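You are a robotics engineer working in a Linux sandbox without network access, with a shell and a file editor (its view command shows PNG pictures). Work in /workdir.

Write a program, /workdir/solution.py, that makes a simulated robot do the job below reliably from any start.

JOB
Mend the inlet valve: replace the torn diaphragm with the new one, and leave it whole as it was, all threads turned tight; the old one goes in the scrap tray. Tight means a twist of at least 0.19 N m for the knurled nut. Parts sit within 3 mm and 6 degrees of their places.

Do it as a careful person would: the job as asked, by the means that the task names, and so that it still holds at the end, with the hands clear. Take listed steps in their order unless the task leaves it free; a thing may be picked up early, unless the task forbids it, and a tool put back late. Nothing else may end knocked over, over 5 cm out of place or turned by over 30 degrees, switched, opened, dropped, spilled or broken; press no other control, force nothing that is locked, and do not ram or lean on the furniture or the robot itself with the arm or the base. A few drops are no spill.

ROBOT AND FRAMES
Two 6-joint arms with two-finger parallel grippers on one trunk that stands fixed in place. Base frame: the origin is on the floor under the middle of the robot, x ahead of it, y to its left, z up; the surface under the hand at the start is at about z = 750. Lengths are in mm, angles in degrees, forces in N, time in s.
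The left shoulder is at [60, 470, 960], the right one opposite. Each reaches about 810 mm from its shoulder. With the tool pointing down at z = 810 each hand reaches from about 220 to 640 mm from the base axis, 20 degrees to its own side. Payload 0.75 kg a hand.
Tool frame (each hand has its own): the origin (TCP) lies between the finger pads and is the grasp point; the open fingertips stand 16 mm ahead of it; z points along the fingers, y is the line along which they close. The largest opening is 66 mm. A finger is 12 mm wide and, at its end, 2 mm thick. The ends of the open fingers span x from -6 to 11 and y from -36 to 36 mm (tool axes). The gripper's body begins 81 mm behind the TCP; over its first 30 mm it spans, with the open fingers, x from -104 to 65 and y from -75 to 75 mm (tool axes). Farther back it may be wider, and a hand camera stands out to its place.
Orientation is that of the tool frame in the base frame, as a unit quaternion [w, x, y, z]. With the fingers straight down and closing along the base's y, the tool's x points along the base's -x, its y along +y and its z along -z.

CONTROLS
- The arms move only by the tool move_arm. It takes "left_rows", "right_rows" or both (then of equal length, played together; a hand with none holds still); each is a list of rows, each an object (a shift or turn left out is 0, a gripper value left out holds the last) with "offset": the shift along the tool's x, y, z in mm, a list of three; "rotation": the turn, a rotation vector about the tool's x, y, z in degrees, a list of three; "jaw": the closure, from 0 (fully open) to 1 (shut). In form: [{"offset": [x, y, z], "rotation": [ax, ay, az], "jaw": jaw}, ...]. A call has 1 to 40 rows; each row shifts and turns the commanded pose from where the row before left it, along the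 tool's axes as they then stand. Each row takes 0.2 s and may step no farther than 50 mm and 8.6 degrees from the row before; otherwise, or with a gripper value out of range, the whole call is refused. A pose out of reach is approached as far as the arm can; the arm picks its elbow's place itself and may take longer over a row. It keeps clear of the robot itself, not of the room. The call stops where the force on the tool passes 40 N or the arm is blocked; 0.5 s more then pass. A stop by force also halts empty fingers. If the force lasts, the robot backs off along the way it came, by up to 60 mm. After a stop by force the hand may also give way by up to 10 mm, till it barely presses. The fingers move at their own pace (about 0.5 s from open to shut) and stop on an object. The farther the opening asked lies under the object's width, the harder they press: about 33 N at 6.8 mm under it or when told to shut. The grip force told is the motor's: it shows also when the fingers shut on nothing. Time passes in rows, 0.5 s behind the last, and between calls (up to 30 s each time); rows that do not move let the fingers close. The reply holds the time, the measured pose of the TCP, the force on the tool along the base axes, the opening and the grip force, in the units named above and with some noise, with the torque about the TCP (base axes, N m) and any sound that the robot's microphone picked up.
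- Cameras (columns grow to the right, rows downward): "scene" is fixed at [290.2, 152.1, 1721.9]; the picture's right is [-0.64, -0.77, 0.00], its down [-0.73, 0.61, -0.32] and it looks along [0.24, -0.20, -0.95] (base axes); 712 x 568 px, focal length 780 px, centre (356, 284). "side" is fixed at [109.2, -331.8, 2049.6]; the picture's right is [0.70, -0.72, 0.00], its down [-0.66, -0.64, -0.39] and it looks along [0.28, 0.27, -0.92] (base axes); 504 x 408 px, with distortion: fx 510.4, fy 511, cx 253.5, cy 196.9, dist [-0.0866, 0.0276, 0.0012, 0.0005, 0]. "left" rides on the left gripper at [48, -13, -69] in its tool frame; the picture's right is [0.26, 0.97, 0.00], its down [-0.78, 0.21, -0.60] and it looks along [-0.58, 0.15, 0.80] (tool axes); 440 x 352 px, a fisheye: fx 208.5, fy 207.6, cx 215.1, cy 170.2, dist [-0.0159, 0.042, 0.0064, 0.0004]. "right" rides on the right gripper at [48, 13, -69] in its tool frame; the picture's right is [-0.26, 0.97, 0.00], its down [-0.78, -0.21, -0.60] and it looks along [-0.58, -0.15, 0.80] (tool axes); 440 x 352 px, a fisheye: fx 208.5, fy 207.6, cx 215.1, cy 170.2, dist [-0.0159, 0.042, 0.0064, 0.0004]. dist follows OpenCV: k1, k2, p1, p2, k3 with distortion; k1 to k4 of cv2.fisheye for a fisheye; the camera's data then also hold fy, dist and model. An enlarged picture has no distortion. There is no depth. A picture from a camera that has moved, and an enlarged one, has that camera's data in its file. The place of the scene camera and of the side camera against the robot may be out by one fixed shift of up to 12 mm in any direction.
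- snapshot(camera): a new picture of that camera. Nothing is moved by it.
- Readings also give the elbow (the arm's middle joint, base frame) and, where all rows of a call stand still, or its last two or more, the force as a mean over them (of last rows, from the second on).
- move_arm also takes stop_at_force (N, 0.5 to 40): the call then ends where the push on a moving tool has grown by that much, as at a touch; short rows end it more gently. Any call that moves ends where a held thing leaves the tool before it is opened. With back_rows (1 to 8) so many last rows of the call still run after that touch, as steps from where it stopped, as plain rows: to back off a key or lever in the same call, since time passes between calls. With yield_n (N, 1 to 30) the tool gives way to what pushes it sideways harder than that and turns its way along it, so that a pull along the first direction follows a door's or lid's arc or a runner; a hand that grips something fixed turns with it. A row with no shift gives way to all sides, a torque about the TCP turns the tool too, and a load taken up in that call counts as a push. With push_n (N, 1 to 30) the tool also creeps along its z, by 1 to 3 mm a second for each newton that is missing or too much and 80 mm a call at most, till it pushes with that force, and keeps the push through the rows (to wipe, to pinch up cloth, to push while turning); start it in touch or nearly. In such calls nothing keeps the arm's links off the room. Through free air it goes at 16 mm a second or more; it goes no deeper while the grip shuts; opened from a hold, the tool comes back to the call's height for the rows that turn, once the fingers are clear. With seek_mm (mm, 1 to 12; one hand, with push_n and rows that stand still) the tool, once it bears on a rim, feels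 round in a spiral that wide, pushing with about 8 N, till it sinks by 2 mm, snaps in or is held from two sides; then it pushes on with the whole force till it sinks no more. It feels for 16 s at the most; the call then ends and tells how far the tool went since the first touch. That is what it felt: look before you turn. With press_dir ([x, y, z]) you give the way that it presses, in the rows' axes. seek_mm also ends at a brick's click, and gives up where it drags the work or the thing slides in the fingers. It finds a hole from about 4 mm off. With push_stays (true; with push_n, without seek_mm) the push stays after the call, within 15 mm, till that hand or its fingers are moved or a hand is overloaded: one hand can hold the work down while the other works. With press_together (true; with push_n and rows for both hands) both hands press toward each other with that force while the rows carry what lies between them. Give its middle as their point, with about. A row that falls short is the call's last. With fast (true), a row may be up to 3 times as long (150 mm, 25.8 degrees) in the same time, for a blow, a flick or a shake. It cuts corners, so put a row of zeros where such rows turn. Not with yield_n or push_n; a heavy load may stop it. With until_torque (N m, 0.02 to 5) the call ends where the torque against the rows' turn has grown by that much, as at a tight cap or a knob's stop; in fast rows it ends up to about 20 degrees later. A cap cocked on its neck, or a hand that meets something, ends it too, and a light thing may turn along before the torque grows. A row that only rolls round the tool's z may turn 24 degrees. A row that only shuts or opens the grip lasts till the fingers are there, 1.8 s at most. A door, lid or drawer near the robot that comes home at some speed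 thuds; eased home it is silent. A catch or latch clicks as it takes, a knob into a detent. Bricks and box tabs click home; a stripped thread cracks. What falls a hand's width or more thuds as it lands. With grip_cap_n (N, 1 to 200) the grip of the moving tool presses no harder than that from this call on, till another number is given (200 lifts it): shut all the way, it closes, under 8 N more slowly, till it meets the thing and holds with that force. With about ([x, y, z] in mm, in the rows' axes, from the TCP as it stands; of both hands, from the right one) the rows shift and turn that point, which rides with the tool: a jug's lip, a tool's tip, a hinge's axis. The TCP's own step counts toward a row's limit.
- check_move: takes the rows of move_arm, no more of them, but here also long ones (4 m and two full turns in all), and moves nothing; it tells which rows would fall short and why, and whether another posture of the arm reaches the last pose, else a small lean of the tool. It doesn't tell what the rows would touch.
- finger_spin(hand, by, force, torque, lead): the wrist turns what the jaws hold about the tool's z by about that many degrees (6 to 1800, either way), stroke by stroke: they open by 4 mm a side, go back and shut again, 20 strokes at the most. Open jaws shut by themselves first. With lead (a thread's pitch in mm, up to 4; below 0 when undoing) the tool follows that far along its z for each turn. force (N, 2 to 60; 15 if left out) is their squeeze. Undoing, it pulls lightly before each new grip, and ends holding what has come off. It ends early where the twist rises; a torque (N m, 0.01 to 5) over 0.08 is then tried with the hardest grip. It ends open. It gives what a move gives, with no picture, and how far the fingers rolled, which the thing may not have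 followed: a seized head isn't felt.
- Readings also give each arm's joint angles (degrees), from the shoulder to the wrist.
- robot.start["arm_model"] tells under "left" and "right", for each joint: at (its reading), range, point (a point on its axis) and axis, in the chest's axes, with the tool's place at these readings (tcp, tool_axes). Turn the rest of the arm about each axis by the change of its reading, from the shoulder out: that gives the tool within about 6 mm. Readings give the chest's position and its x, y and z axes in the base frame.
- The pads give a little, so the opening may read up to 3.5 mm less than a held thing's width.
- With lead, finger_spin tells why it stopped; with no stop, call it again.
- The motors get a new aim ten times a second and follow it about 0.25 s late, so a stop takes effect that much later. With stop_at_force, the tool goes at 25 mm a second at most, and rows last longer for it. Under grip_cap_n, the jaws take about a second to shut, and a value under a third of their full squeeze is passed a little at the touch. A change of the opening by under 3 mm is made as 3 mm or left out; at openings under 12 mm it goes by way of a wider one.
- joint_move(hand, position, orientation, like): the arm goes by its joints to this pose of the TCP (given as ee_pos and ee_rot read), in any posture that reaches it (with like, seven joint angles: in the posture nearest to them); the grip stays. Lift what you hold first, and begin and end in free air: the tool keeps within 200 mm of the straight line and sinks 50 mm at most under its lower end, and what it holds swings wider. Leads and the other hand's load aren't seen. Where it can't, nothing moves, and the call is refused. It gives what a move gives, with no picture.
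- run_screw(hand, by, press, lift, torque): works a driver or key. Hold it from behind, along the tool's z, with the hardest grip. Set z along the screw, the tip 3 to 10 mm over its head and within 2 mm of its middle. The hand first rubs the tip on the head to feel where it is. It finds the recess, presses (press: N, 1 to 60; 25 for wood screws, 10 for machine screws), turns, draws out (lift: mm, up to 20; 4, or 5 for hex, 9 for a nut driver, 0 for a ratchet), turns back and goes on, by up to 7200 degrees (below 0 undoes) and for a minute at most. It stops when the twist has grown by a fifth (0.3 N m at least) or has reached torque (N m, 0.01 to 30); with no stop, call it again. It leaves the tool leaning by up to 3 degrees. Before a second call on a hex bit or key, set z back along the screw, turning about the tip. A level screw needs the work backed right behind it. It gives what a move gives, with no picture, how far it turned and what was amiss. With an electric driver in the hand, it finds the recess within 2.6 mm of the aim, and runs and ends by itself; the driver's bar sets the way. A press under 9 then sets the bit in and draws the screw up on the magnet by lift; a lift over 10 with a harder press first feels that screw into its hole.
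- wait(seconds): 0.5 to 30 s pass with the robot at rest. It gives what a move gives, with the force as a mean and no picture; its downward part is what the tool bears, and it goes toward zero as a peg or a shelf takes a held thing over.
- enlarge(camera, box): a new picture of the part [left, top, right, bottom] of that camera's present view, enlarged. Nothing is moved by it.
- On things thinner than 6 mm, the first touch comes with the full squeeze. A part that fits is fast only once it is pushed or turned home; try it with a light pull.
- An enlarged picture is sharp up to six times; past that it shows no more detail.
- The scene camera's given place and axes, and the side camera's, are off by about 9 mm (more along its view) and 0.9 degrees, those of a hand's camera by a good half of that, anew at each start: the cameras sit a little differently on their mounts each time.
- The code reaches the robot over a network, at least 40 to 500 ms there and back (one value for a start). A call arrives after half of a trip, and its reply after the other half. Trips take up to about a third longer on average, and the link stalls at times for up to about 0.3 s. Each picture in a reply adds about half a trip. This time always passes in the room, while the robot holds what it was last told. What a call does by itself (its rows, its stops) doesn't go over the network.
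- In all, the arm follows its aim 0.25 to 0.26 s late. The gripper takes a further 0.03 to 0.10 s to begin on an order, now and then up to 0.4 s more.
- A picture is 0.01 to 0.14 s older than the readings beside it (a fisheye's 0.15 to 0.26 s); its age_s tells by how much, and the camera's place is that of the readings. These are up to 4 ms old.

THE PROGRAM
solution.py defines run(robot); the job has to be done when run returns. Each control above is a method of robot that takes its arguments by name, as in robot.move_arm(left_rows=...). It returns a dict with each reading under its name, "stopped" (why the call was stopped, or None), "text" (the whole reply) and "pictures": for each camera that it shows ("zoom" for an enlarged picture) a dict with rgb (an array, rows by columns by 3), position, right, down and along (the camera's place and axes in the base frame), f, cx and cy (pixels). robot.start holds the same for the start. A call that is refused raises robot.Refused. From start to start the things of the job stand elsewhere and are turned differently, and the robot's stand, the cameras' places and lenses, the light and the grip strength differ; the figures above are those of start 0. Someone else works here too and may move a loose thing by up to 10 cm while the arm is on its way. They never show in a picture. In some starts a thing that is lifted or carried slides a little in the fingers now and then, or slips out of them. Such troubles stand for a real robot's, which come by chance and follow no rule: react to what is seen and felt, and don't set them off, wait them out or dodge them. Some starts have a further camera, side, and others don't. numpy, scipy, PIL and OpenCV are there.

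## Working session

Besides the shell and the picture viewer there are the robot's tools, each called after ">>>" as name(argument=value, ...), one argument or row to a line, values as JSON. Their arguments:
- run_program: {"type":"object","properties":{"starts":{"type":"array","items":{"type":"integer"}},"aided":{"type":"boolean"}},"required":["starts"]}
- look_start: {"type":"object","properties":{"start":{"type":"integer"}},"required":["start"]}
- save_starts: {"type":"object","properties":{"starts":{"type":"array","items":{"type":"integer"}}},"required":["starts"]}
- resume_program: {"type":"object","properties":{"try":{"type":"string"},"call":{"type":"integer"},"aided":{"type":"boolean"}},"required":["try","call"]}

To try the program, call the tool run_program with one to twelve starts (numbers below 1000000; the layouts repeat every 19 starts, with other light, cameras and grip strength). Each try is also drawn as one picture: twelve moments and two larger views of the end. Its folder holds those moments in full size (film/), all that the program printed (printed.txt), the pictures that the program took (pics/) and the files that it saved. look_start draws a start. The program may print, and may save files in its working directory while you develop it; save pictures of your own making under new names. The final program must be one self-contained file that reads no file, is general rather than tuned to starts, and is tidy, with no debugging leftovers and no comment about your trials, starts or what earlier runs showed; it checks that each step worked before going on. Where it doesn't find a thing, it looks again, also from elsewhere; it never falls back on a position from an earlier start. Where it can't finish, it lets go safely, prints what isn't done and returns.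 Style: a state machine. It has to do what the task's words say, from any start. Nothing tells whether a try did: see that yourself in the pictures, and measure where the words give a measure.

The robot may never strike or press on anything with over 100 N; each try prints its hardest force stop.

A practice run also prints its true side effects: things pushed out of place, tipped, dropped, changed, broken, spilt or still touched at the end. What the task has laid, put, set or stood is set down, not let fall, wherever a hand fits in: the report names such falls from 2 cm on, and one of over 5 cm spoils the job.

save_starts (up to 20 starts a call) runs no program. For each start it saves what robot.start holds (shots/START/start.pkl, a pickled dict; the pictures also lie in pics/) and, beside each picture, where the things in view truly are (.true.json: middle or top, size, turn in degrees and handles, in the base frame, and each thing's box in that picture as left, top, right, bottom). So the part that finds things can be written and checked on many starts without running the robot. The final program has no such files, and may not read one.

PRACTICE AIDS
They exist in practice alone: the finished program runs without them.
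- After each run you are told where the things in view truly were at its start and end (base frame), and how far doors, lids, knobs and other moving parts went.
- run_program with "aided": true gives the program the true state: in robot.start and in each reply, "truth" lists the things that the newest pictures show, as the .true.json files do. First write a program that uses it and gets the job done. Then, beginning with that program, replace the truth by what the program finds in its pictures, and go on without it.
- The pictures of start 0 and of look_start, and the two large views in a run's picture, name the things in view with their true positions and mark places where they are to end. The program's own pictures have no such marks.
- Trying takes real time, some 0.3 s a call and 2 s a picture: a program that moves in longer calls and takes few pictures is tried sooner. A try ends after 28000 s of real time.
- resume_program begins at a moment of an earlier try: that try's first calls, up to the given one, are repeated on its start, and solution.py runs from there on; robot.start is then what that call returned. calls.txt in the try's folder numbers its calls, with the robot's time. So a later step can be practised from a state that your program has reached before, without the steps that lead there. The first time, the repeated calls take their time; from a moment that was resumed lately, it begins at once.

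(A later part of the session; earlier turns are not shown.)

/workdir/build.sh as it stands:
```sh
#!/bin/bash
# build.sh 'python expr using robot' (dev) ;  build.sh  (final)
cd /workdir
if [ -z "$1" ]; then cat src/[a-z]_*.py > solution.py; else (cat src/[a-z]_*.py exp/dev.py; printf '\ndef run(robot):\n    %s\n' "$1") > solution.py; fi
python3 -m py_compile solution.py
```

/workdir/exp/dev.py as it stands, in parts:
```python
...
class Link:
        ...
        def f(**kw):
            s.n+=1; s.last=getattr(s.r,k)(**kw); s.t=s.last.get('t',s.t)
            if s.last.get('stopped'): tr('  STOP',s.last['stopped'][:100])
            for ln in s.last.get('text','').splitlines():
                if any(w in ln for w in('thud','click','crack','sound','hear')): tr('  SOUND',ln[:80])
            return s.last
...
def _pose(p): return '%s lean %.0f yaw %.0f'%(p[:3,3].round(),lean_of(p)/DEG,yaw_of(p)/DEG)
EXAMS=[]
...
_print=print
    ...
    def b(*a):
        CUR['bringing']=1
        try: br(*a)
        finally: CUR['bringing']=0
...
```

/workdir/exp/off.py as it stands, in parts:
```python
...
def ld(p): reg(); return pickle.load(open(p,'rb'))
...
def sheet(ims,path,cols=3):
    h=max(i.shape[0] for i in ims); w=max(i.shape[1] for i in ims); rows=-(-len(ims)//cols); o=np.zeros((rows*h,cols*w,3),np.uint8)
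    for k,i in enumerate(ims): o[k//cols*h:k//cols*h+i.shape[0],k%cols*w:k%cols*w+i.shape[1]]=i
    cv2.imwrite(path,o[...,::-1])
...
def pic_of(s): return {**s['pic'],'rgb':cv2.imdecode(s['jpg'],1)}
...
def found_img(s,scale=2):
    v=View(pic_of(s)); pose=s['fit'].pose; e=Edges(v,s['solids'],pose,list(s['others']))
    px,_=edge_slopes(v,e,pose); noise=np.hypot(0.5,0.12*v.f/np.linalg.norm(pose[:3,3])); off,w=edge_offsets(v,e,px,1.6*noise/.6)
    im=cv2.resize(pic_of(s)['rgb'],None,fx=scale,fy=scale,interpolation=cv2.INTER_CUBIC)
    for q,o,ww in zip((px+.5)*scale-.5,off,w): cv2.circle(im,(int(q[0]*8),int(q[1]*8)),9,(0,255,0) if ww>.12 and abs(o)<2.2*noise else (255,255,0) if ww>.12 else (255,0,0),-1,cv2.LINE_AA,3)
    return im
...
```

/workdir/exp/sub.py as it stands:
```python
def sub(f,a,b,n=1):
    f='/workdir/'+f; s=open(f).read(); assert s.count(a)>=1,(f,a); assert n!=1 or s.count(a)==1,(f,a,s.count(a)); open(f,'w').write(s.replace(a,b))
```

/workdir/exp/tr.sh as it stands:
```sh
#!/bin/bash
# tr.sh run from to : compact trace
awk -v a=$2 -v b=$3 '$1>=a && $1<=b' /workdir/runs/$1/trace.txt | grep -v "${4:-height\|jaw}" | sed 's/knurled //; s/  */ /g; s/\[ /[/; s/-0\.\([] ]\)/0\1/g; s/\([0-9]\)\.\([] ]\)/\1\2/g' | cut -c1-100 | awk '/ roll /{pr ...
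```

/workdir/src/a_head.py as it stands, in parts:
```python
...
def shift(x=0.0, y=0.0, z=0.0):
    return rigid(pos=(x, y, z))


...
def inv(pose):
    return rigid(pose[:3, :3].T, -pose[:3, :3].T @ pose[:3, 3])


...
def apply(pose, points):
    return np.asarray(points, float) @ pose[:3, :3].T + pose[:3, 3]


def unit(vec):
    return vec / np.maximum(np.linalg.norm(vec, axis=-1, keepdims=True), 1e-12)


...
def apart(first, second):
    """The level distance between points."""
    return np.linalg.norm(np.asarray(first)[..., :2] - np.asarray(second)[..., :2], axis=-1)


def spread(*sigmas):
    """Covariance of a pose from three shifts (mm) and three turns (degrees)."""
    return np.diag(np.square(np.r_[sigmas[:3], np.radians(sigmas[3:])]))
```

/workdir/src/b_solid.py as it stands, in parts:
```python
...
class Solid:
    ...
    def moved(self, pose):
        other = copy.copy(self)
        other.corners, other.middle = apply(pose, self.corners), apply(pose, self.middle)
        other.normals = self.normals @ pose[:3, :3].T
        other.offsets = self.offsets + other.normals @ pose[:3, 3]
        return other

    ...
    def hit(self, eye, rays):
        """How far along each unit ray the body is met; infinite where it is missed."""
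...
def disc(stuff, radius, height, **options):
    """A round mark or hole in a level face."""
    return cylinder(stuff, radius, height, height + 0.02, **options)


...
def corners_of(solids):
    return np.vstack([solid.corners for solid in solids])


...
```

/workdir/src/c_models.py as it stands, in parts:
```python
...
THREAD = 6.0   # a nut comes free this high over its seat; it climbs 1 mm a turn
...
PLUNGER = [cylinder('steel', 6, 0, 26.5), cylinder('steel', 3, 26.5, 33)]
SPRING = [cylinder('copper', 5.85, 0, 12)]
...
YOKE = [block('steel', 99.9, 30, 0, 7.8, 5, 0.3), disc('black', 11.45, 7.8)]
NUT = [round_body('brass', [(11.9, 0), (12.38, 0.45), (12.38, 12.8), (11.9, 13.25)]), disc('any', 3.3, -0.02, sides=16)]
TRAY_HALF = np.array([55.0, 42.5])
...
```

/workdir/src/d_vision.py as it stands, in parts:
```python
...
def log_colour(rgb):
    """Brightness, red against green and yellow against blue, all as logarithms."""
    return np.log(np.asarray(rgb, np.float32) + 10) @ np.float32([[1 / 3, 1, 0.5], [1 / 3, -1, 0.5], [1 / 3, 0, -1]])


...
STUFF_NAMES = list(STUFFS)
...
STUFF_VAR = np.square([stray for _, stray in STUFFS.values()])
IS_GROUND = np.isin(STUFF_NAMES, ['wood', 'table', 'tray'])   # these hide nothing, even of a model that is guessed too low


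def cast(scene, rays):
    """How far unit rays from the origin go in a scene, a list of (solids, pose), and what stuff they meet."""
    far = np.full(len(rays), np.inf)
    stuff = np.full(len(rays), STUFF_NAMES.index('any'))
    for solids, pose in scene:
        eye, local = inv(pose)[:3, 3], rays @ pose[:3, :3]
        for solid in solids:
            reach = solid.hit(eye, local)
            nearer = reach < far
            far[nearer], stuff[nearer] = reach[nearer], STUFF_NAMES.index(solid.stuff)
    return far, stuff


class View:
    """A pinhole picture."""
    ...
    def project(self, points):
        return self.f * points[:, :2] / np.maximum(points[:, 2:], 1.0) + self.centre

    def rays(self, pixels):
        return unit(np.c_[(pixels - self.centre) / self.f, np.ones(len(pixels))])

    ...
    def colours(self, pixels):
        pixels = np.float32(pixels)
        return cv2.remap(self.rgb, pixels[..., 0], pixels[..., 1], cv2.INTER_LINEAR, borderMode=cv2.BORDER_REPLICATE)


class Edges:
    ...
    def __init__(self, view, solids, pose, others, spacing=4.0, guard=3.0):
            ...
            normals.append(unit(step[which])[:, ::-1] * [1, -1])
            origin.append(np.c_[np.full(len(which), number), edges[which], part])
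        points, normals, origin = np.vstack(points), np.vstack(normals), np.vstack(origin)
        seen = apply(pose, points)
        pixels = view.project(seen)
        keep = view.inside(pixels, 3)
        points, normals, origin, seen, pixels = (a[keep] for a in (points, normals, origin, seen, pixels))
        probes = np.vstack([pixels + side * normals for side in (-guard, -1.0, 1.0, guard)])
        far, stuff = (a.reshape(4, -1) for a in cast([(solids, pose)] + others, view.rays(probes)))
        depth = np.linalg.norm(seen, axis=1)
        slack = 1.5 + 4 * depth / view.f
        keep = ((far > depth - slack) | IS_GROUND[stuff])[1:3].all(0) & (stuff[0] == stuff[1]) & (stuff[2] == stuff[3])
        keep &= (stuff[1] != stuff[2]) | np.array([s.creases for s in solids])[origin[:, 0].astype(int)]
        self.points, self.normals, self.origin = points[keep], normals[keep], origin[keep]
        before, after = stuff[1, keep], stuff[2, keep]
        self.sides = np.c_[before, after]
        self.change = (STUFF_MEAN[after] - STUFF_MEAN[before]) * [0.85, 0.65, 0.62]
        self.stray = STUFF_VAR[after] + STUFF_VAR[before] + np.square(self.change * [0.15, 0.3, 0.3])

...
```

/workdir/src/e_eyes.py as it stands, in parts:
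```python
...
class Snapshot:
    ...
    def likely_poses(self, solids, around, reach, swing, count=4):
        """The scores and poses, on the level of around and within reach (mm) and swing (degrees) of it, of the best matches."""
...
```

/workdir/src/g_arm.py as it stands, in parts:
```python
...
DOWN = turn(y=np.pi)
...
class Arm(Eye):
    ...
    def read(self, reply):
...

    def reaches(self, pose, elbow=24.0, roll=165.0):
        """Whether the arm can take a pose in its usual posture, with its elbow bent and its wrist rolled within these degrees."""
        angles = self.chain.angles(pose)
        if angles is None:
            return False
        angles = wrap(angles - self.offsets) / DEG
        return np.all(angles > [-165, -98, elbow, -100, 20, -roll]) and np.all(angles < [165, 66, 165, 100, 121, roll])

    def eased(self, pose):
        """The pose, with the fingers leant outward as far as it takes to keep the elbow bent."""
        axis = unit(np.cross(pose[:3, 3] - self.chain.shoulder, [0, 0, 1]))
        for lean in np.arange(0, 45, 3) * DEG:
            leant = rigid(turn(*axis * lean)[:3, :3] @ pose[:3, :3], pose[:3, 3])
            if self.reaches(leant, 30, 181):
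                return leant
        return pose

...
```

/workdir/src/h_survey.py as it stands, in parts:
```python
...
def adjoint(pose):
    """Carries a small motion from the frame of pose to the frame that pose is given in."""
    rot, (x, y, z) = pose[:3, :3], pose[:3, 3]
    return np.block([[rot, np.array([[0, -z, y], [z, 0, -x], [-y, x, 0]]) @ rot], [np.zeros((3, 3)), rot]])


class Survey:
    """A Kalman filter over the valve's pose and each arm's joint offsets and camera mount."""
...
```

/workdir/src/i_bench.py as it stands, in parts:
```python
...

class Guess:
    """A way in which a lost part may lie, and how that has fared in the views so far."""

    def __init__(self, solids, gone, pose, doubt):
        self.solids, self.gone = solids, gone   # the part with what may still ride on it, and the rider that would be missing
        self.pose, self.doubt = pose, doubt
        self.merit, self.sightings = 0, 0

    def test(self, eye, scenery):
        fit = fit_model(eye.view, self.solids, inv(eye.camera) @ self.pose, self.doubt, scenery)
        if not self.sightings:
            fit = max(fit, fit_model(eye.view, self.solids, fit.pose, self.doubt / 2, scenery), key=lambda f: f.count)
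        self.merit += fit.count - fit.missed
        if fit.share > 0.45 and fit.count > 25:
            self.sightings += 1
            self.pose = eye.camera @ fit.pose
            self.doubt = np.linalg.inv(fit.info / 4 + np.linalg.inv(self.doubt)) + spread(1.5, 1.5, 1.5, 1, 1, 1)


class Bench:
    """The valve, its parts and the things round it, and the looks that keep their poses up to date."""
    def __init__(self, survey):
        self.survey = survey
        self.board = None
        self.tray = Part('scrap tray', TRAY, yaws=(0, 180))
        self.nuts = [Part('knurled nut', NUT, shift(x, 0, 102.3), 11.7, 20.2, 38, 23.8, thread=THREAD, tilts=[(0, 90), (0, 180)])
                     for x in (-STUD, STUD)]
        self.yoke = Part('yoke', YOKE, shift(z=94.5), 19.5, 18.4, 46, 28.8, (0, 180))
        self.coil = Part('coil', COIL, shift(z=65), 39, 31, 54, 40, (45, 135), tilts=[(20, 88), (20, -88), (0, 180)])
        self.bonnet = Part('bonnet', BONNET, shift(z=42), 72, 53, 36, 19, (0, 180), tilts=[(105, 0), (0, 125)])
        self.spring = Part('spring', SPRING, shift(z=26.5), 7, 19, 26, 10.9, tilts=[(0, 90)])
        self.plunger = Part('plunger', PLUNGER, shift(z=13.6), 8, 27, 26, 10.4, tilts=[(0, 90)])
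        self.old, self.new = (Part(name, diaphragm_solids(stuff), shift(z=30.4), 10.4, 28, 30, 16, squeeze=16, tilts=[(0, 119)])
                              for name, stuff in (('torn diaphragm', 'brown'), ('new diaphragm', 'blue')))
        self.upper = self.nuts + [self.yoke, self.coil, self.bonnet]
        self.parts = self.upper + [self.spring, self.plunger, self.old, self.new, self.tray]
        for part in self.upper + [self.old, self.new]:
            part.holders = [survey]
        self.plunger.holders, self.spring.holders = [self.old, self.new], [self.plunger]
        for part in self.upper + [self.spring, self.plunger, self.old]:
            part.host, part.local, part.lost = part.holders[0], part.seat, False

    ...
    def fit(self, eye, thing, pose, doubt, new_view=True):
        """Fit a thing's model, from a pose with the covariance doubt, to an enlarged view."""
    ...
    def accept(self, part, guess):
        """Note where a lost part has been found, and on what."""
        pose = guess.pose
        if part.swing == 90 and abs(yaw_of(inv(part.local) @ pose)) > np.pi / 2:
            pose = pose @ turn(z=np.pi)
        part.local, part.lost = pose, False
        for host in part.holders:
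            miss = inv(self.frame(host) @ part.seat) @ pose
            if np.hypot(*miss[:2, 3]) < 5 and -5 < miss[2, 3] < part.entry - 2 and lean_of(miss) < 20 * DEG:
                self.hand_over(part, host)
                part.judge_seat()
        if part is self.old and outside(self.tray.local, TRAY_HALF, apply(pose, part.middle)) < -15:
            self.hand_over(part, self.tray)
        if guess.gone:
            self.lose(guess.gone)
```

```bash
cd /workdir && cat > /tmp/a.py <<'E'
exec(open('/workdir/exp/sub.py').read())
sub('src/g_arm.py','''    def reaches(self, pose, elbow=24.0, roll=165.0):
        """Whether the arm can take a pose in its usual posture, with its elbow bent and its wrist rolled within these degrees."""''','''    def reaches(self, pose, elbow, wrist=20.0, roll=165.0):
        """Whether the arm can take a pose in its usual posture. The least bends and the greatest roll are in degrees."""''')
sub('src/g_arm.py','elbow, -100, 20, -roll]','elbow, -100, wrist, -roll]')
sub('src/g_arm.py','self.reaches(leant, 30, 181)','self.reaches(leant, 30, 8, 181)')
sub('src/d_vision.py','''IS_GROUND = np.isin(STUFF_NAMES, ['wood', 'table', 'tray'])   # these hide nothing, even of a model that is guessed too low


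def cast(scene, rays):
    """How far unit rays from the origin go in a scene, a list of (solids, pose), and what stuff they meet."""''','''GROUNDS = ('wood', 'table', 'tray')


def cast(scene, rays, backdrop=0.0):
    """How far unit rays from the origin go in a scene, a list of (solids, pose), and what stuff they meet.

    The ground counts as lying farther off by backdrop, so that it hides nothing of a model that is guessed too low.
    """''')
sub('src/d_vision.py',"reach = solid.hit(eye, local)\n","reach = solid.hit(eye, local) + backdrop * (solid.stuff in GROUNDS)\n")
sub('src/d_vision.py',"others, view.rays(probes)))","others, view.rays(probes), 1000))")
sub('src/d_vision.py',"keep = ((far > depth - slack) | IS_GROUND[stuff])[1:3].all(0) &","keep = (far > depth - slack)[1:3].all(0) &")
E
python3 /tmp/a.py; grep -n "reaches(" src/*.py exp/dev.py | cut -c1-140
cat > /tmp/b.py <<'E'
exec(open('/workdir/exp/off.py').read())
X=ld('/workdir/runs/044_start101/exams.pkl')
class E: pass
for i,e in enumerate(X):
    _print('exam',i,e['part'],[ (t['name'],t['centre']) for t in e['truth'] or [] if e['part'][-3:] in t['name']][:3])
    for g0,first in zip(e['guesses'],e['first']):
        part=[p for p in Bench(Survey([])).parts if p.name==e['part']][0]
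        pivot = adjoint(inv(first) @ shift(*apply(first, part.middle)))
        g=Guess(g0['solids'],None,first,pivot @ spread(4, 4, 5, 7, 7, 7) @ pivot.T); out=[]
        for v in e['views']:
            eye=E(); eye.view=View(pic_of(v)); eye.camera=v['cam']; m=g.merit
            EXAMS[:]=[dict(guesses=[None])]
            g.test(eye,v['others']); out.append(g.merit-m)
        _print('  ',_pose(first),'->',_pose(g.pose),out,g.sightings,'old',g0['merit'])
E
python3 -W ignore /tmp/b.py
```

```text
src/g_arm.py:63:    def reaches(self, pose, elbow, wrist=20.0, roll=165.0):
src/g_arm.py:76:            if self.reaches(leant, 30, 8, 181):
src/k_hand.py:67:            if arm.reaches(pose, 33):
src/k_hand.py:89:        if not self.arm.reaches(tool, 18):
src/k_hand.py:258:            self.arm.reaches(levelled(pose) @ grasp, 34) and self.clearance(levelled(pose) @ grasp, valve) > 12
src/k_hand.py:540:            stretch = sum(max(35 - arm.angles_for(tool)[2] / DEG, 0) if arm.reaches(tool, 18) else np.inf for tool in tool
exp/dev.py:117:            ok=[t for t in ok if arm.reaches(t,25) and np.all(np.abs(arm.angles_for(t)[3:5])<np.radians([120,115]))]
exam 0 knurled nut [('knurled nut', [406.0, -329.0, 766.0]), ('knurled nut', [456.0, -466.0, 757.0])]
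   [ 402. -337.  768.] lean 90 yaw 165 -> [ 405. -335.  769.] lean 61 yaw 169 [-17, -88, 52] 1 old -56
   [ 400. -335.  755.] lean 0 yaw 0 -> [ 400. -334.  763.] lean 1 yaw -0 [90, -23, 111] 2 old 106
   [ 390. -332.  768.] lean 90 yaw -30 -> [ 394. -331.  775.] lean 118 yaw 159 [-79, -49, -8] 1 old -86
   [ 400. -333.  768.] lean 90 yaw -135 -> [ 403. -332.  769.] lean 65 yaw -137 [10, -57, -35] 1 old -96
   [ 400. -335.  769.] lean 180 yaw 180 -> [ 399. -334.  776.] lean 179 yaw 179 [93, -60, 103] 2 old 110
exam 1 knurled nut [('knurled nut', [414.0, -350.0, 772.0]), ('knurled nut', [456.0, -466.0, 757.0])]
   [ 411. -362.  768.] lean 90 yaw 120 -> [ 410. -360.  775.] lean 88 yaw 163 [123, 16, 116] 3 old 313
   [ 404. -351.  768.] lean 90 yaw -60 -> [ 402. -349.  775.] lean 92 yaw 115 [147, 69, 92] 3 old 317
   [ 410. -356.  755.] lean 0 yaw 0 -> [ 410. -356.  755.] lean 0 yaw 0 [-36, -30, -27] 0 old -83
   [ 410. -356.  769.] lean 180 yaw 180 -> [ 410. -356.  769.] lean 180 yaw 180 [-47, -44, -38] 0 old -97
   [ 414. -356.  768.] lean 90 yaw -180 -> [ 414. -356.  768.] lean 90 yaw -180 [-67, -45, -54] 0 old -174
exam 2 knurled nut [('knurled nut', [410.0, -348.0, 766.0]), ('knurled nut', [456.0, -466.0, 757.0])]
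   [ 404. -352.  755.] lean 0 yaw 0 -> [ 403. -353.  760.] lean 1 yaw 3 [96, 84, 75] 3 old 262
   [ 408. -354.  768.] lean 90 yaw 165 -> [ 408. -355.  766.] lean 72 yaw 166 [10, -33, -7] 2 old -13
   [ 405. -349.  768.] lean 90 yaw -120 -> [ 407. -350.  767.] lean 62 yaw -125 [-28, 35, -52] 1 old -80
   [ 396. -358.  768.] lean 90 yaw 30 -> [ 398. -355.  765.] lean 59 yaw 28 [-26, -18, 31] 1 old -56
   [ 404. -352.  769.] lean 180 yaw 180 -> [ 403. -353.  773.] lean 178 yaw 179 [68, 40, 38] 3 old 162
exam 3 coil [('solenoid coil', [274.0, -231.0, 766.0]), ('coil plug', [269.0, -254.0, 763.0])]
   [ 272. -223.  786.] lean 180 yaw 165 -> [ 271. -223.  781.] lean 179 yaw 165 [52, 10, 127] 3 old 214
   [ 255. -225.  776.] lean 90 yaw 93 -> [ 255. -225.  776.] lean 90 yaw 93 [-113, -123, -104] 0 old -353
   [ 271. -225.  755.] lean 0 yaw 135 -> [ 271. -225.  755.] lean 0 yaw 135 [-31, -141, -48] 0 old -229
   [ 272. -226.  755.] lean 0 yaw 0 -> [ 271. -223.  755.] lean 2 yaw -8 [-6, -196, -12] 2 old -212
   [ 284. -232.  776.] lean 90 yaw -123 -> [ 284. -232.  776.] lean 90 yaw -123 [-121, -148, -110] 0 old -384
   [ 273. -224.  755.] lean 0 yaw -75 -> [ 273. -224.  755.] lean 0 yaw -75 [-108, -130, -57] 0 old -263
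   [ 267. -244.  786.] lean 180 yaw 0 -> [ 267. -244.  786.] lean 180 yaw 0 [-104, -134, -79] 0 old -322
   [ 284. -227.  776.] lean 90 yaw -87 -> [ 284. -227.  776.] lean 90 yaw -87 [-117, -145, -152] 0 old -444
```

```bash
cd /workdir && cat > /tmp/b.py <<'E'
exec(open('/workdir/exp/off.py').read())
X=ld('/workdir/runs/044_start101/exams.pkl')
class E: pass
ims=[]
e=X[0]
for k in (1,4):
    g0,first=e['guesses'][k],e['first'][k]
    part=[p for p in Bench(Survey([])).parts if p.name==e['part']][0]
    pivot = adjoint(inv(first) @ shift(*apply(first, part.middle)))
    g=Guess(g0['solids'],None,first,pivot @ spread(4, 4, 5, 7, 7, 7) @ pivot.T); out=[]
    for v in e['views']:
        eye=E(); eye.view=View(pic_of(v)); eye.camera=v['cam']; m=g.merit
        EXAMS[:]=[dict(guesses=[None])]
        g.test(eye,v['others']); out.append(g.merit-m)
        ims.append(found_img({**v,'solids':g.solids,'fit':g.fits[-1]},1))
sheet(ims,'/tmp/o.png',3)
E
python3 -W ignore /tmp/b.py
```

```text
(no output)
```

View /tmp/o.png

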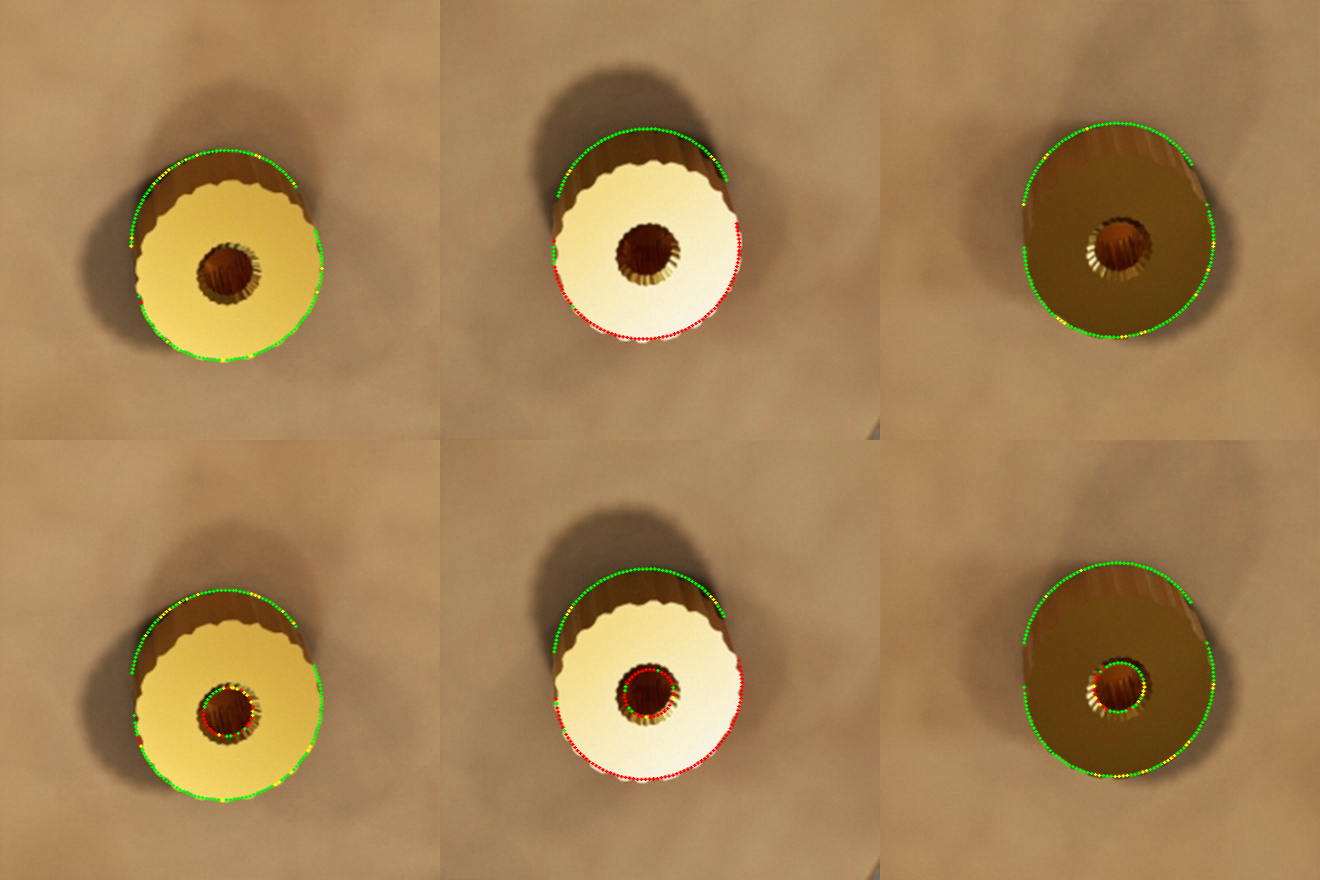

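```bash
cd /workdir && cat > /tmp/b.py <<'E'
exec(open('/workdir/exp/off.py').read())
X=ld('/workdir/runs/044_start101/exams.pkl')
def test(view,pose):
    facing = unit(inv(pose @ shift(z=6.6))[:3, 3])[2]
    patch = [(x, y, 13.25 * (facing > 0)) for x in range(-5, 6) for y in range(-5, 6)]
    tone = log_colour(view.colours(view.project(apply(pose, patch))[None]))[0, :, 0]
    return '%.2f/%.2f'%(facing,np.ptp(tone))
for e in X[:3]:
    for g in sorted(e['guesses'],key=lambda g:-g['merit'])[:2]:
        _print(g['merit'],_pose(g['pose']),[test(View(pic_of(v)),f.pose) for v,f in zip(e['views'],g['fits'])])
import glob
out=[]
for r in sorted(glob.glob('/workdir/runs/043_*')):
    S=ld(r+'/shots.pkl')
    _print(r[-3:],[test(View(pic_of(s)),s['fit'].pose)[5:] for s in S if s['tag']=='knurled nut' and s['fit'].share>.5 and s['pic']['f']>600])
E
python3 -W ignore /tmp/b.py
```

```text
110 [ 399. -334.  776.] lean 179 yaw 179 ['-0.95/1.95', '-0.93/2.37', '-0.95/2.15']
106 [ 400. -334.  763.] lean 3 yaw 2 ['0.96/1.73', '0.92/1.59', '0.92/2.04']
317 [ 402. -350.  775.] lean 92 yaw -162 ['-0.16/1.27', '0.34/0.11', '-0.34/1.79']
313 [ 410. -360.  775.] lean 88 yaw 64 ['0.15/1.19', '-0.35/0.11', '0.33/1.75']
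262 [ 403. -353.  760.] lean 0 yaw 4 ['0.93/0.15', '0.94/0.19', '0.94/0.09']
162 [ 403. -353.  773.] lean 179 yaw -179 ['-0.93/0.15', '-0.95/0.18', '-0.93/0.10']
100 ['0.31', '0.82', '0.30', '0.29', '0.14', '0.09', '0.29', '0.34']
101 ['0.53', '0.41', '0.32', '0.34', '0.71', '0.76']
102 ['0.50', '1.12', '0.87', '0.94', '0.86', '1.27']
103 ['1.18', '0.92', '0.81', '0.10', '0.18', '1.17', '1.35', '0.62', '1.05']
104 ['0.87', '0.43', '0.45', '0.51', '0.84', '1.11']
105 ['1.60', '0.47']
106 ['1.31', '0.45', '1.60', '1.55', '0.72', '1.57']
107 ['0.77', '0.77', '0.36', '0.50', '0.88', '0.99']
108 ['0.33', '0.46', '0.29', '0.38', '0.29', '0.42']
109 ['0.43', '0.48', '0.56', '0.72', '0.10', '0.91']
110 ['0.27', '0.92', '0.22', '0.25', '0.81', '0.86']
111 ['0.50', '0.57', '0.36', '0.31', '0.29', '0.39']
```

```bash
cd /workdir && python3 - <<'E'
s=open('/tmp/b.py').read()
a=s.index("    patch ="); b=s.index("for e in X")
s=s[:a]+'''    rings = corners_of([disc('any', r, 13.25 * (facing > 0)) for r in (2, 3, 4, 7)])
    tone = log_colour(view.colours(view.project(apply(pose, rings)).reshape(4, -1, 2)))
    odd = np.mean(np.any((tone[:3] < tone[3].min(0) - 0.12) | (tone[:3] > tone[3].max(0) + 0.12), axis=2))
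    return '%.2f/%.2f'%(facing,odd)
'''+s[b:]
open('/tmp/b.py','w').write(s)
E
python3 -W ignore /tmp/b.py
```

```text
110 [ 399. -334.  776.] lean 179 yaw 179 ['-0.95/0.91', '-0.93/0.96', '-0.95/0.92']
106 [ 400. -334.  763.] lean 3 yaw 2 ['0.96/0.04', '0.92/0.03', '0.92/0.84']
317 [ 402. -350.  775.] lean 92 yaw -162 ['-0.16/0.00', '0.34/0.00', '-0.34/0.61']
313 [ 410. -360.  775.] lean 88 yaw 64 ['0.15/0.00', '-0.35/0.00', '0.33/0.62']
262 [ 403. -353.  760.] lean 0 yaw 4 ['0.93/0.00', '0.94/0.00', '0.94/0.00']
162 [ 403. -353.  773.] lean 179 yaw -179 ['-0.93/0.00', '-0.95/0.00', '-0.93/0.00']
100 ['0.00', '0.00', '0.00', '0.00', '0.00', '0.00', '0.00', '0.00']
101 ['0.00', '0.00', '0.00', '0.00', '0.00', '0.00']
102 ['0.00', '0.00', '0.00', '0.00', '0.00', '0.00']
103 ['0.00', '0.00', '0.00', '0.00', '0.00', '0.00', '0.00', '0.00', '0.00']
104 ['0.00', '0.00', '0.00', '0.00', '0.00', '0.00']
105 ['0.00', '0.00']
106 ['0.00', '0.00', '0.00', '0.00', '0.00', '0.00']
107 ['0.00', '0.00', '0.00', '0.00', '0.00', '0.00']
108 ['0.00', '0.00', '0.00', '0.00', '0.00', '0.00']
109 ['0.00', '0.00', '0.00', '0.00', '0.00', '0.00']
110 ['0.00', '0.00', '0.00', '0.00', '0.00', '0.00']
111 ['0.00', '0.00', '0.00', '0.00', '0.00', '0.00']
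```

```bash
cd /workdir && cat > /tmp/a.py <<'E'
exec(open('/workdir/exp/sub.py').read())
sub('src/c_models.py',", disc('any', 3.3, -0.02, sides=16)]","]")
sub('src/i_bench.py',"thread=THREAD, tilts=[(0, 90), (0, 180)])","thread=THREAD, tilts=[(0, 90)])")
sub('src/i_bench.py','''class Guess:''','''def ends_swapped(view, pose):
    """A nut is bored from below only. Gives 1 where the end in view belies a pose, -1 where it agrees, 0 where none shows."""
    facing = unit(inv(pose @ shift(z=6.6))[:3, 3])[2]
    rings = corners_of([disc('any', radius, 13.25 * (facing > 0)) for radius in (2, 3, 4, 7)])
    *inner, outer = log_colour(view.colours(view.project(apply(pose, rings)).reshape(4, -1, 2)))
    bored = np.mean(np.any((inner < outer.min(0) - 0.12) | (inner > outer.max(0) + 0.12), axis=2)) > 0.25
    return 0 if abs(facing) < 0.22 else 1 if bored == (facing > 0) else -1


class Guess:''')
sub('src/i_bench.py',"self.merit, self.sightings = 0, 0","self.merit, self.sightings, self.swapped = 0, 0, 0")
sub('src/i_bench.py','''            self.sightings += 1
''','''            self.sightings += 1
            self.swapped += ends_swapped(eye.view, fit.pose) if self.solids is NUT else 0
''')
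sub('src/i_bench.py','''        pose = guess.pose
        if part.swing''','''        pose = guess.pose
        if guess.swapped > 0:
            pose = pose @ shift(*2 * part.middle) @ DOWN
        if part.swing''')
E
python3 /tmp/a.py; ./build.sh "drive(begin(robot))"; (python3 -W ignore exp/mock.py 2 15 7 | tail -12)
```

```text
The valve is mended, and the torn diaphragm lies in the scrap tray. @774
twists [0.35, 0.35]
mock 2 t 1154 calls 774
The valve is mended, and the torn diaphragm lies in the scrap tray. @780
twists [0.35, 0.35]
mock 15 t 1157 calls 780
The valve is mended, and the torn diaphragm lies in the scrap tray. @793
twists [0.35, 0.35]
mock 7 t 1161 calls 793
```

```bash
cd /workdir && ./build.sh "drill(load(robot,'/workdir/runs/043_start101/s0410_build_up.pkl'),[('coil',70,(0,0,0)),('bonnet',70,(0,0,0)),('yoke',30,(0,0,0)),('torn',70,(0,0,0)),('new',60,(0,0,0))])"
```

```text
(no output)
```

>>> resume_program(
  try="043_start101",
  call=410,
  aided=true,
)

```text
start 101: the program ran to its end; ended at 1356 s after 492 calls; force stops 1, the hardest at 42 N; side effects: inlet torn was dropped, not set down; picture: runs/045_start101/film.png
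truly, at the start (base frame, mm): inlet valve body middle [491.0, -140.0, 816.0], turned -83.0 degrees; new diaphragm middle [421.0, -267.0, 770.0], turned -145.0 degrees; valve bonnet middle [491.0, -140.0, 832.0], turned -83.0 degrees; solenoid coil middle [480.0, -141.0, 839.0], turned -83.0 degrees; yoke plate middle [491.0, -140.0, 857.0], turned -83.0 degrees; coil plug middle [456.0, -144.0, 842.0], turned -83.0 degrees; knurled nut middle [486.0, -102.0, 869.0], turned -83.0 degrees; knurled nut middle [496.0, -178.0, 869.0], turned -83.0 degrees; inlet scrap top [463.0, 113.0, 763.0], turned -96.0 degrees; scrap tray middle [463.0, 113.0, 770.0], turned -96.0 degrees; inlet valve parts board middle [498.0, -108.0, 754.0], turned -96.0 degrees; teal napkin middle [619.0, -556.0, 769.0], its own corners [[691.0, -564.0, 752.0], [665.0, -637.0, 751.0], [624.0, -586.0, 799.0], [642.0, -472.0, 751.0]], 26% lying open
truly, at the end (base frame, mm): inlet valve body middle [488.0, -139.0, 816.0], turned -80.0 degrees; new diaphragm middle [426.0, -294.0, 772.0], turned -104.0 degrees; plunger middle [450.0, -297.0, 765.0], turned 49.0 degrees; return spring middle [464.0, -308.0, 765.0], turned 51.0 degrees; valve bonnet middle [296.0, -137.0, 781.0], turned -29.0 degrees; spacer ring middle [296.0, -137.0, 768.0], turned -7.0 degrees; solenoid coil middle [262.0, -235.0, 765.0], turned -135.0 degrees; yoke plate middle [485.0, -377.0, 774.0], turned -127.0 degrees; coil plug middle [245.0, -219.0, 769.0], turned -135.0 degrees; knurled nut middle [404.0, -347.0, 766.0], turned 8.0 degrees; knurled nut middle [456.0, -466.0, 757.0], turned -24.0 degrees; torn diaphragm middle [236.0, -20.0, 761.0], turned 122.0 degrees; inlet scrap top [470.0, 111.0, 763.0], turned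 -95.0 degrees; inlet valve parts board middle [498.0, -108.0, 754.0], turned -96.0 degrees; scrap tray middle [470.0, 111.0, 770.0], turned -95.0 degrees; inlet valve leaflet middle [783.0, -42.0, 883.0], turned -95.0 degrees
('coil', 70, (0, 0, 0)) ok [ 266. -246.  752.] lean 3 yaw -135 from 410 @456
('bonnet', 70, (0, 0, 0)) ok [ 292. -140.  751.] lean 0 yaw -30 from 456 @528
('yoke', 30, (0, 0, 0)) FAILED the right arm does not reach far enough from 528 @621
('torn', 70, (0, 0, 0)) ok [233. -23. 751.] lean 0 yaw -0 from 624 @671
('new', 60, (0, 0, 0)) FAILED the hand does not get down to the spring from 671 @887
```

```bash
cd /workdir && exp/tr.sh 045_start101 410 902 'height\|jaw\|see#\|spot' | cut -c1-90
```

```text
 410 PICK right coil t 575
 418 settle [0.4 0.3 -0.4]
 425 SPILL coil 70 (0, 0, 0) [256 -243 924] lean 70 yaw -124
 430 TROUBLE spilt coil
 446 EXAMINE right coil t 626
 450 exam#0 140/0.83/L2; 1/0.50/L1; -11/0.46/L178; -66/0.32/L90
 453 exam#0 152/0.54/L2; -68/0.26/L178; -115/0.22/L1; -180/0.16/L90
 456 exam#0 312/0.93/L3; -63/0.52/L179; -176/0.35/L1; -291/0.18/L90
 456 FOUND coil [266 -246 752] lean 3 yaw -135 on None
 456 PRINT ('coil', 70, (0, 0, 0)) ok [266 -246 752] lean 3 yaw -135 from 410
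 456 PICK right bonnet t 648
 465 settle [-0.3 0.5 0.2]
 472 SPILL bonnet 70 (0, 0, 0) [319 -164 939] lean 67 yaw -64
 473 SOUND heard: thud
 477 TROUBLE spilt bonnet
 493 EXAMINE right bonnet t 700
 497 exam#1 93/0.52/L10; -22/0.40/L125; -32/0.38/L105; -64/0.16/L0
 500 exam#1 259/0.98/L8; -37/0.61/L112; -54/0.42/L105; -112/0.07/L125
 503 exam#1 374/1.00/L7; -66/0.40/L111; -129/0.16/L112; -170/0.20/L125
 503 FOUND bonnet [351 -146 757] lean 7 yaw -38 on None
 503 pinch right 0.6 lean 3 slant 6
 503 pinch left 2.9 lean 21 slant 25
 503 PICK right bonnet t 718
 512 settle [0.2 -0.1 0.9]
 516 SET_DOWN right bonnet t 740
 522 settle [-0.1 -0.4 -0.3]
 524 sink left 4.7 [0.2 0.5] F 16.1
 528 PRINT ('bonnet', 70, (0, 0, 0)) ok [292 -140 751] lean 0 yaw -30 from 456
 528 PICK right yoke t 753
 536 settle [-0.4 0.3 -0.4]
 543 SPILL yoke 30 (0, 0, 0) [487 -345 910] lean 31 yaw -150
 544 SOUND heard: thud
 548 TROUBLE spilt yoke
 564 EXAMINE right yoke t 801
 568 exam#2 0/0.00/L0; -68/0.06/L0; -68/0.08/L0
 572 exam#3 17/0.95/L0; 0/0.00/L0; -38/0.00/L0
 576 exam#4 65/0.00/L2; 0/0.00/L0; -45/0.04/L0
 576 EXAMINE right yoke t 818
 580 exam#5 -135/0.07/L0; -142/0.08/L0; -146/0.11/L0; -152/0.06/L0
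 584 exam#6 -85/0.01/L0; -108/0.13/L0; -132/0.14/L0; -139/0.11/L0
 588 exam#7 -104/0.11/L0; -107/0.04/L0; -124/0.02/L0; -131/0.04/L0
 610 EXAMINE right yoke t 872
 614 exam#8 0/0.00/L0; 0/0.00/L0; -3/0.49/L0; -39/0.09/L0
 618 exam#8 29/0.68/L2; 0/0.00/L0; 0/0.00/L0; -74/0.66/L4
 621 exam#8 0/0.00/L0; 0/0.00/L0; -72/0.12/L2; -89/0.48/L2
 621 FOUND yoke [459 -174 773] lean 2 yaw -81 on None
 621 pinch right inf False
 621 pinch left inf False
 621 PRINT ('yoke', 30, (0, 0, 0)) FAILED the right arm does not reach far enough from 528
 624 PICK right torn diaphragm t 894
 633 settle [-0.3 -0.6 -0.3]
 640 SPILL torn diaphragm 70 (0, 0, 0) [260 -33 923] lean 69 yaw 147
 641 SOUND heard: thud
 645 TROUBLE spilt torn diaphragm
 661 EXAMINE right torn diaphragm t 948
 665 exam#9 165/0.73/L0; 91/0.79/L134; -62/0.29/L119; -89/0.21/L119
 668 exam#9 345/0.76/L1; 26/0.30/L134; -150/0.33/L119; -165/0.22/L119
 671 exam#9 523/0.76/L0; -59/0.25/L134; -245/0.19/L119; -248/0.23/L119
 671 FOUND torn diaphragm [233 -23 751] lean 0 yaw -0 on None
 671 PRINT ('torn', 70, (0, 0, 0)) ok [233 -23 751] lean 0 yaw -0 from 624
 671 PICK right new diaphragm t 966
 678 settle [-0.5 -0.7 0.6]
 685 SPILL new diaphragm 60 (0, 0, 0) [396 -261 919] lean 60 yaw 52
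 686 SOUND heard: thud
 690 TROUBLE spilt new diaphragm
 706 EXAMINE right new diaphragm t 1015
 710 exam#10 143/0.94/L118-pl; 0/0.50/L127-pl; -115/0.17/L119-pl; -147/0.24/L0
 713 exam#10 239/0.80/L120-pl; 102/0.79/L120-pl; -244/0.12/L119-pl; -394/0.13/L0
 716 exam#10 367/0.86/L119-pl; 220/0.84/L119-pl; -369/0.15/L119-pl; -589/0.21/L0-pl
 716 FOUND new diaphragm [410 -302 777] lean 119 yaw -161 on None
 716 EXAMINE right plunger t 1033
 720 exam#11 0/0.00/L90-sp; 0/0.00/L90-sp; -1/0.48/L90-sp; -2/0.45/L119-sp
 724 exam#12 11/0.53/L5; 0/0.00/L90-sp; 0/0.00/L90-sp; -6/0.25/L90-sp
 727 exam#12 -6/0.55/L119-sp; -10/0.51/L119-sp; -15/0.11/L90-sp; -36/0.07/L90-sp
 736 EXAMINE right plunger t 1070
 740 exam#13 17/0.58/L92-sp; 4/0.52/L89-sp; -8/0.45/L89-sp; -13/0.31/L0-sp
 743 exam#13 -11/0.46/L0-sp; -16/0.40/L89-sp; -26/0.43/L89-sp; -28/0.27/L92-sp
 746 exam#13 -17/0.44/L0-sp; -41/0.40/L0-sp; -49/0.19/L0-sp; -51/0.34/L89-sp
 746 EXAMINE right plunger t 1088
 750 exam#14 13/0.57/L93-sp; -2/0.49/L88-sp; -3/0.46/L0-sp; -11/0.37/L0-sp
 753 exam#14 9/0.66/L0-sp; -22/0.33/L0-sp; -25/0.40/L0-sp; -33/0.33/L88-sp
 756 exam#14 6/0.46/L0-sp; -32/0.24/L0-sp; -40/0.27/L0-sp; -51/0.40/L88-sp
 756 EXAMINE right plunger t 1106
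 760 exam#15 26/0.76/L89-sp; 11/0.50/L90-sp; 0/0.00/L90-sp; 0/0.00/L0-sp
 763 exam#15 12/0.56/L90-sp; 0/0.00/L90-sp; 0/0.00/L90-sp; 0/0.00/L90-sp
 766 exam#15 0/0.00/L90-sp; 0/0.25/L90-sp; 0/0.00/L90-sp; 0/0.00/L90-sp
 766 EXAMINE right plunger t 1128
 770 exam#16 -4/0.44/L0-sp; -16/0.42/L90-sp; -19/0.40/L90-sp; -21/0.23/L0-sp
 774 exam#17 -13/0.28/L0-sp; -16/0.40/L90-sp; -16/0.11/L0-sp; -19/0.17/L0
 778 exam#18 -19/0.36/L90-sp; -22/0.18/L0-sp; -24/0.20/L0-sp; -25/0.16/L0-sp
 778 EXAMINE right plunger t 1145
 782 exam#19 0/0.00/L90-sp; 0/0.00/L90-sp; 0/0.00/L90-sp; 0/0.23/L0-sp
 786 exam#20 -5/0.43/L5; -7/0.21/L90-sp; -7/0.35/L0-sp; -20/0.14/L0-sp
 789 exam#20 -12/0.35/L90-sp; -29/0.33/L0-sp; -32/0.12/L0-sp; -39/0.23/L0-sp
 811 EXAMINE right plunger t 1196
 815 exam#21 4/0.52/L93-sp; -5/0.47/L88-sp; -15/0.25/L0-sp; -16/0.30/L0-sp
 818 exam#21 -10/0.57/L0-sp; -20/0.32/L0-sp; -27/0.42/L0-sp; -46/0.28/L88-sp
 821 exam#21 -14/0.44/L0-sp; -34/0.28/L0-sp; -48/0.14/L0-sp; -68/0.41/L90-sp
 821 EXAMINE right plunger t 1212
 825 exam#22 46/0.96/L91-sp; 36/0.67/L88-sp; 0/0.00/L90-sp; -1/0.48/L0-sp
 828 exam#22 76/1.00/L90-sp; 54/1.00/L91-sp; 0/0.00/L90-sp; -18/0.21/L0-sp
 832 exam#22 76/0.00/L90-sp; 49/0.33/L91-sp; 0/0.00/L90-sp; -38/0.29/L0-sp
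 832 FOUND plunger [519 -98 765] lean 90 yaw -118 on None
 832 EXAMINE right spring t 1232
 836 exam#23 0/0.00/L90; 0/0.00/L90; 0/0.00/L90; 0/0.00/L90
 840 exam#24 8/0.65/L90; 8/0.65/L90; 0/0.00/L90; 0/0.00/L0
 844 exam#25 4/0.56/L90; 0/0.00/L90; 0/0.00/L90; 0/0.00/L90
 853 EXAMINE right spring t 1267
 857 exam#26 17/0.61/L90; 3/0.39/L1; 0/0.00/L0; 0/0.00/L90
 860 exam#26 17/0.00/L90; 3/0.50/L1; 0/0.00/L0; 0/0.00/L90
 863 exam#26 28/0.67/L90; 4/0.52/L1; 0/0.00/L0; 0/0.00/L90
 865 EXAMINE left spring t 1289
 869 exam#27 -1/0.49/L4; -12/0.43/L90; -13/0.42/L90; -26/0.27/L90
 872 exam#27 2/0.52/L5; -30/0.36/L2; -44/0.39/L90; -83/0.08/L90
 875 exam#27 -16/0.37/L5; -44/0.40/L2; -66/0.38/L90; -90/0.45/L90
 875 FOUND spring [489 59 759] lean 5 yaw 1 on None
 875 pinch right inf False
 875 pinch left 2.5 lean 3 slant 2
 875 PICK left spring t 1307
 887 STOP stopped in row 2 (left hand): the force on the tool passed its limit at 42 N (th
 887 settle [-4.5 3.5 -18.4]
 887 PRINT ('new', 60, (0, 0, 0)) FAILED the hand does not get down to the spring from 671
```

```bash
cd /workdir && ls runs/045_start101/pics | grep -v json | grep -v zoom | sed -n 1,200p | tr '\n' ' '; grep -n "snapshot" runs/045_start101/calls.txt | awk '$1+0>700' | cut -c1-60 | head -8
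```

```text
483_right.png 487_right.png 490_right.png 493_right.png 496_right.png 532_right.png 536_right.png 539_right.png 542_right.png 545_right.png 605_right.png 609_right.png 612_right.png 616_right.png 619_right.png 623_right.png 627_right.png 631_right.png 635_right.png 639_right.png 643_right.png 647_right.png 650_right.png 655_left.png 658_left.png 661_left.png 666_right.png 705_right.png 709_right.png 713_right.png 716_right.png 719_right.png 752_right.png 756_right.png 759_right.png 762_right.png 765_right.png 775_right.png 780_right.png 787_right.png 790_right.png 793_right.png 796_right.png 806_right.png 817_right.png 827_right.png 831_right.png 835_right.png 839_right.png 843_right.png 851_right.png 854_right.png 857_right.png 862_left.png 865_left.png 868_left.png 873_right.png 883_right.png 895_right.png 899_right.png 903_right.png 907_right.png 910_right.png 913_right.png 916_right.png 929_left.png 957_right.png 960_right.png 964_right.png 703:703 1007.9 s snapshot
706:706 1015.1 s snapshot
709:709 1019.8 s snapshot
719:719 1038.7 s snapshot
723:723 1044.7 s snapshot
730:730 1058.3 s snapshot
733:733 1063.0 s snapshot
736:736 1070.5 s snapshot
```

```bash
cd /workdir && cat > /tmp/b.py <<'E'
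exec(open('/workdir/exp/off.py').read())
sheet([cv2.imread(f'/workdir/runs/045_start101/pics/{n}_right.png')[...,::-1] for n in (787,790,793,765,775,780)],'/tmp/o.png',3)
E
python3 /tmp/b.py
```

```text
(no output)
```

View /tmp/o.png

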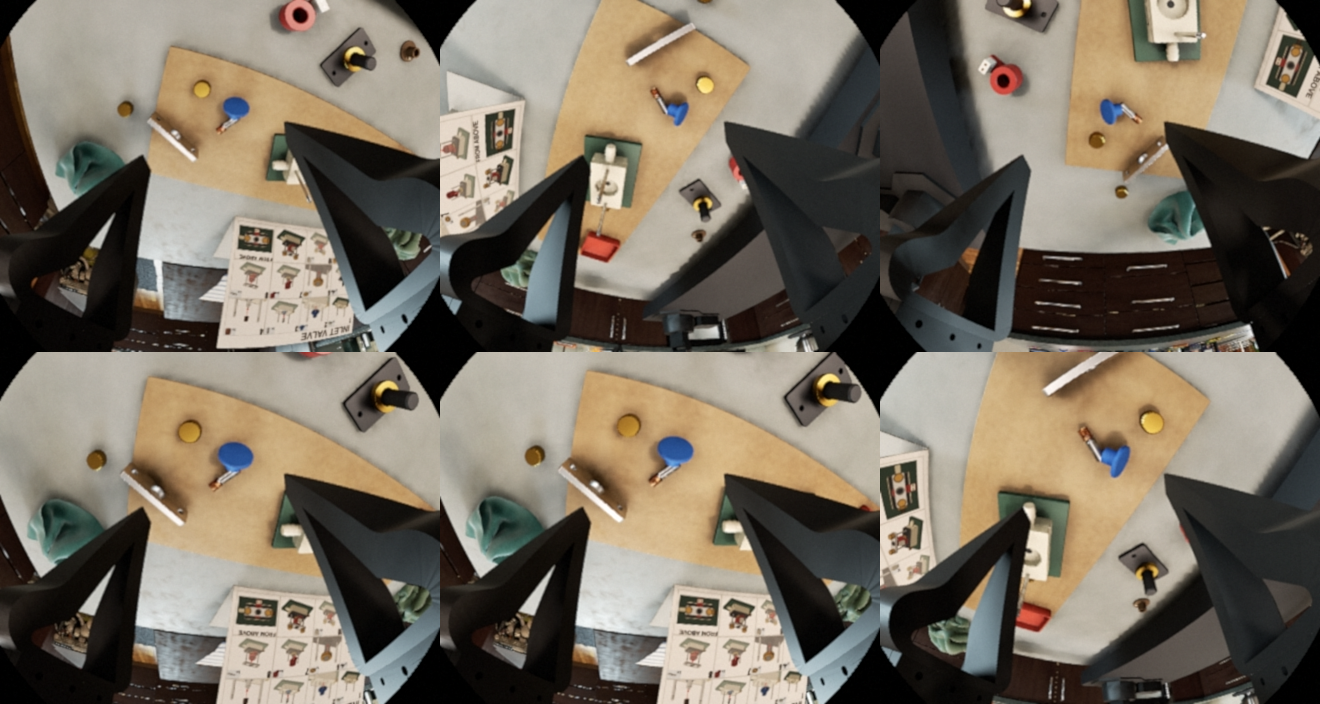

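```bash
cd /workdir && cat > /tmp/b.py <<'E'
exec(open('/workdir/exp/off.py').read())
X=ld('/workdir/runs/045_start101/exams.pkl')
job=ld('/workdir/runs/043_start101/s0410_build_up.pkl'); B=Bench(job.survey); B.board=job.bench.board
P=B.plunger; both=PLUNGER+[s.moved(B.spring.seat) for s in SPRING]
snaps=[X[10]['snap'],X[11]['snap'],X[12]['snap']]+ld(sorted(glob.glob('/workdir/runs/045_start101/overview*.pkl'))[-1])[:3]
for sn in snaps:
    for nm,so in(('pl',PLUNGER),('both',both)):
        m=list(sn.likely_poses([s.moved(P.rests[1]) for s in so],shift(425,-300,759),150,180,8))
        _print(nm,' '.join('%.2f(%d,%d)%s'%(s,p[0,3],p[1,3],'*' if apart(p[:3,3],[450,-300])<14 else '') for s,p in m))
E
python3 -W ignore /tmp/b.py
```

```text
pl 0.48(512,-360) 0.46(512,-362) 0.45(487,-162) 0.39(502,-375) 0.39(485,-395) 0.38(490,-157) 0.37(482,-400) 0.37(500,-377)
both 0.42(450,-450) 0.42(480,-385) 0.42(460,-302)* 0.42(442,-325) 0.41(470,-312) 0.40(520,-352) 0.39(475,-382) 0.38(387,-337)
pl 0.50(512,-360) 0.48(512,-362) 0.44(490,-167) 0.40(500,-377) 0.39(485,-395) 0.39(500,-377) 0.39(477,-217) 0.38(482,-400)
both 0.43(477,-387) 0.43(450,-450) 0.39(470,-307) 0.39(512,-355) 0.38(412,-352) 0.38(442,-325) 0.38(382,-337) 0.38(467,-422)
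pl 0.57(500,-355) 0.56(500,-357) 0.50(482,-377) 0.45(490,-370) 0.38(410,-297) 0.37(410,-297) 0.36(420,-302) 0.34(340,-170)
both 0.47(450,-330) 0.46(472,-315) 0.46(502,-352) 0.46(465,-302) 0.45(450,-302)* 0.41(465,-330) 0.37(415,-305) 0.37(422,-300)
pl 0.61(505,-365) 0.60(505,-362) 0.45(477,-392) 0.44(477,-392) 0.43(485,-382) 0.42(482,-385) 0.37(475,-387) 0.36(412,-302)
both 0.45(475,-390) 0.45(477,-385) 0.43(447,-450) 0.42(507,-360) 0.40(412,-352) 0.40(410,-365) 0.40(455,-300)* 0.39(505,-360)
pl 0.53(510,-360) 0.51(507,-362) 0.43(477,-392) 0.43(497,-377) 0.42(497,-377) 0.41(477,-392) 0.40(482,-395) 0.38(482,-385)
both 0.42(475,-385) 0.40(310,-162) 0.40(515,-355) 0.39(435,-450) 0.38(475,-387) 0.38(447,-450) 0.38(502,-365) 0.36(382,-337)
pl 0.37(530,-152) 0.36(505,-160) 0.36(475,-385) 0.35(530,-150) 0.34(417,-310) 0.34(477,-380) 0.33(527,-212) 0.33(522,-212)
both 0.47(400,-365) 0.46(410,-352) 0.45(305,-162) 0.45(452,-450) 0.43(385,-357) 0.41(320,-155) 0.38(282,-157) 0.37(425,-450)
```

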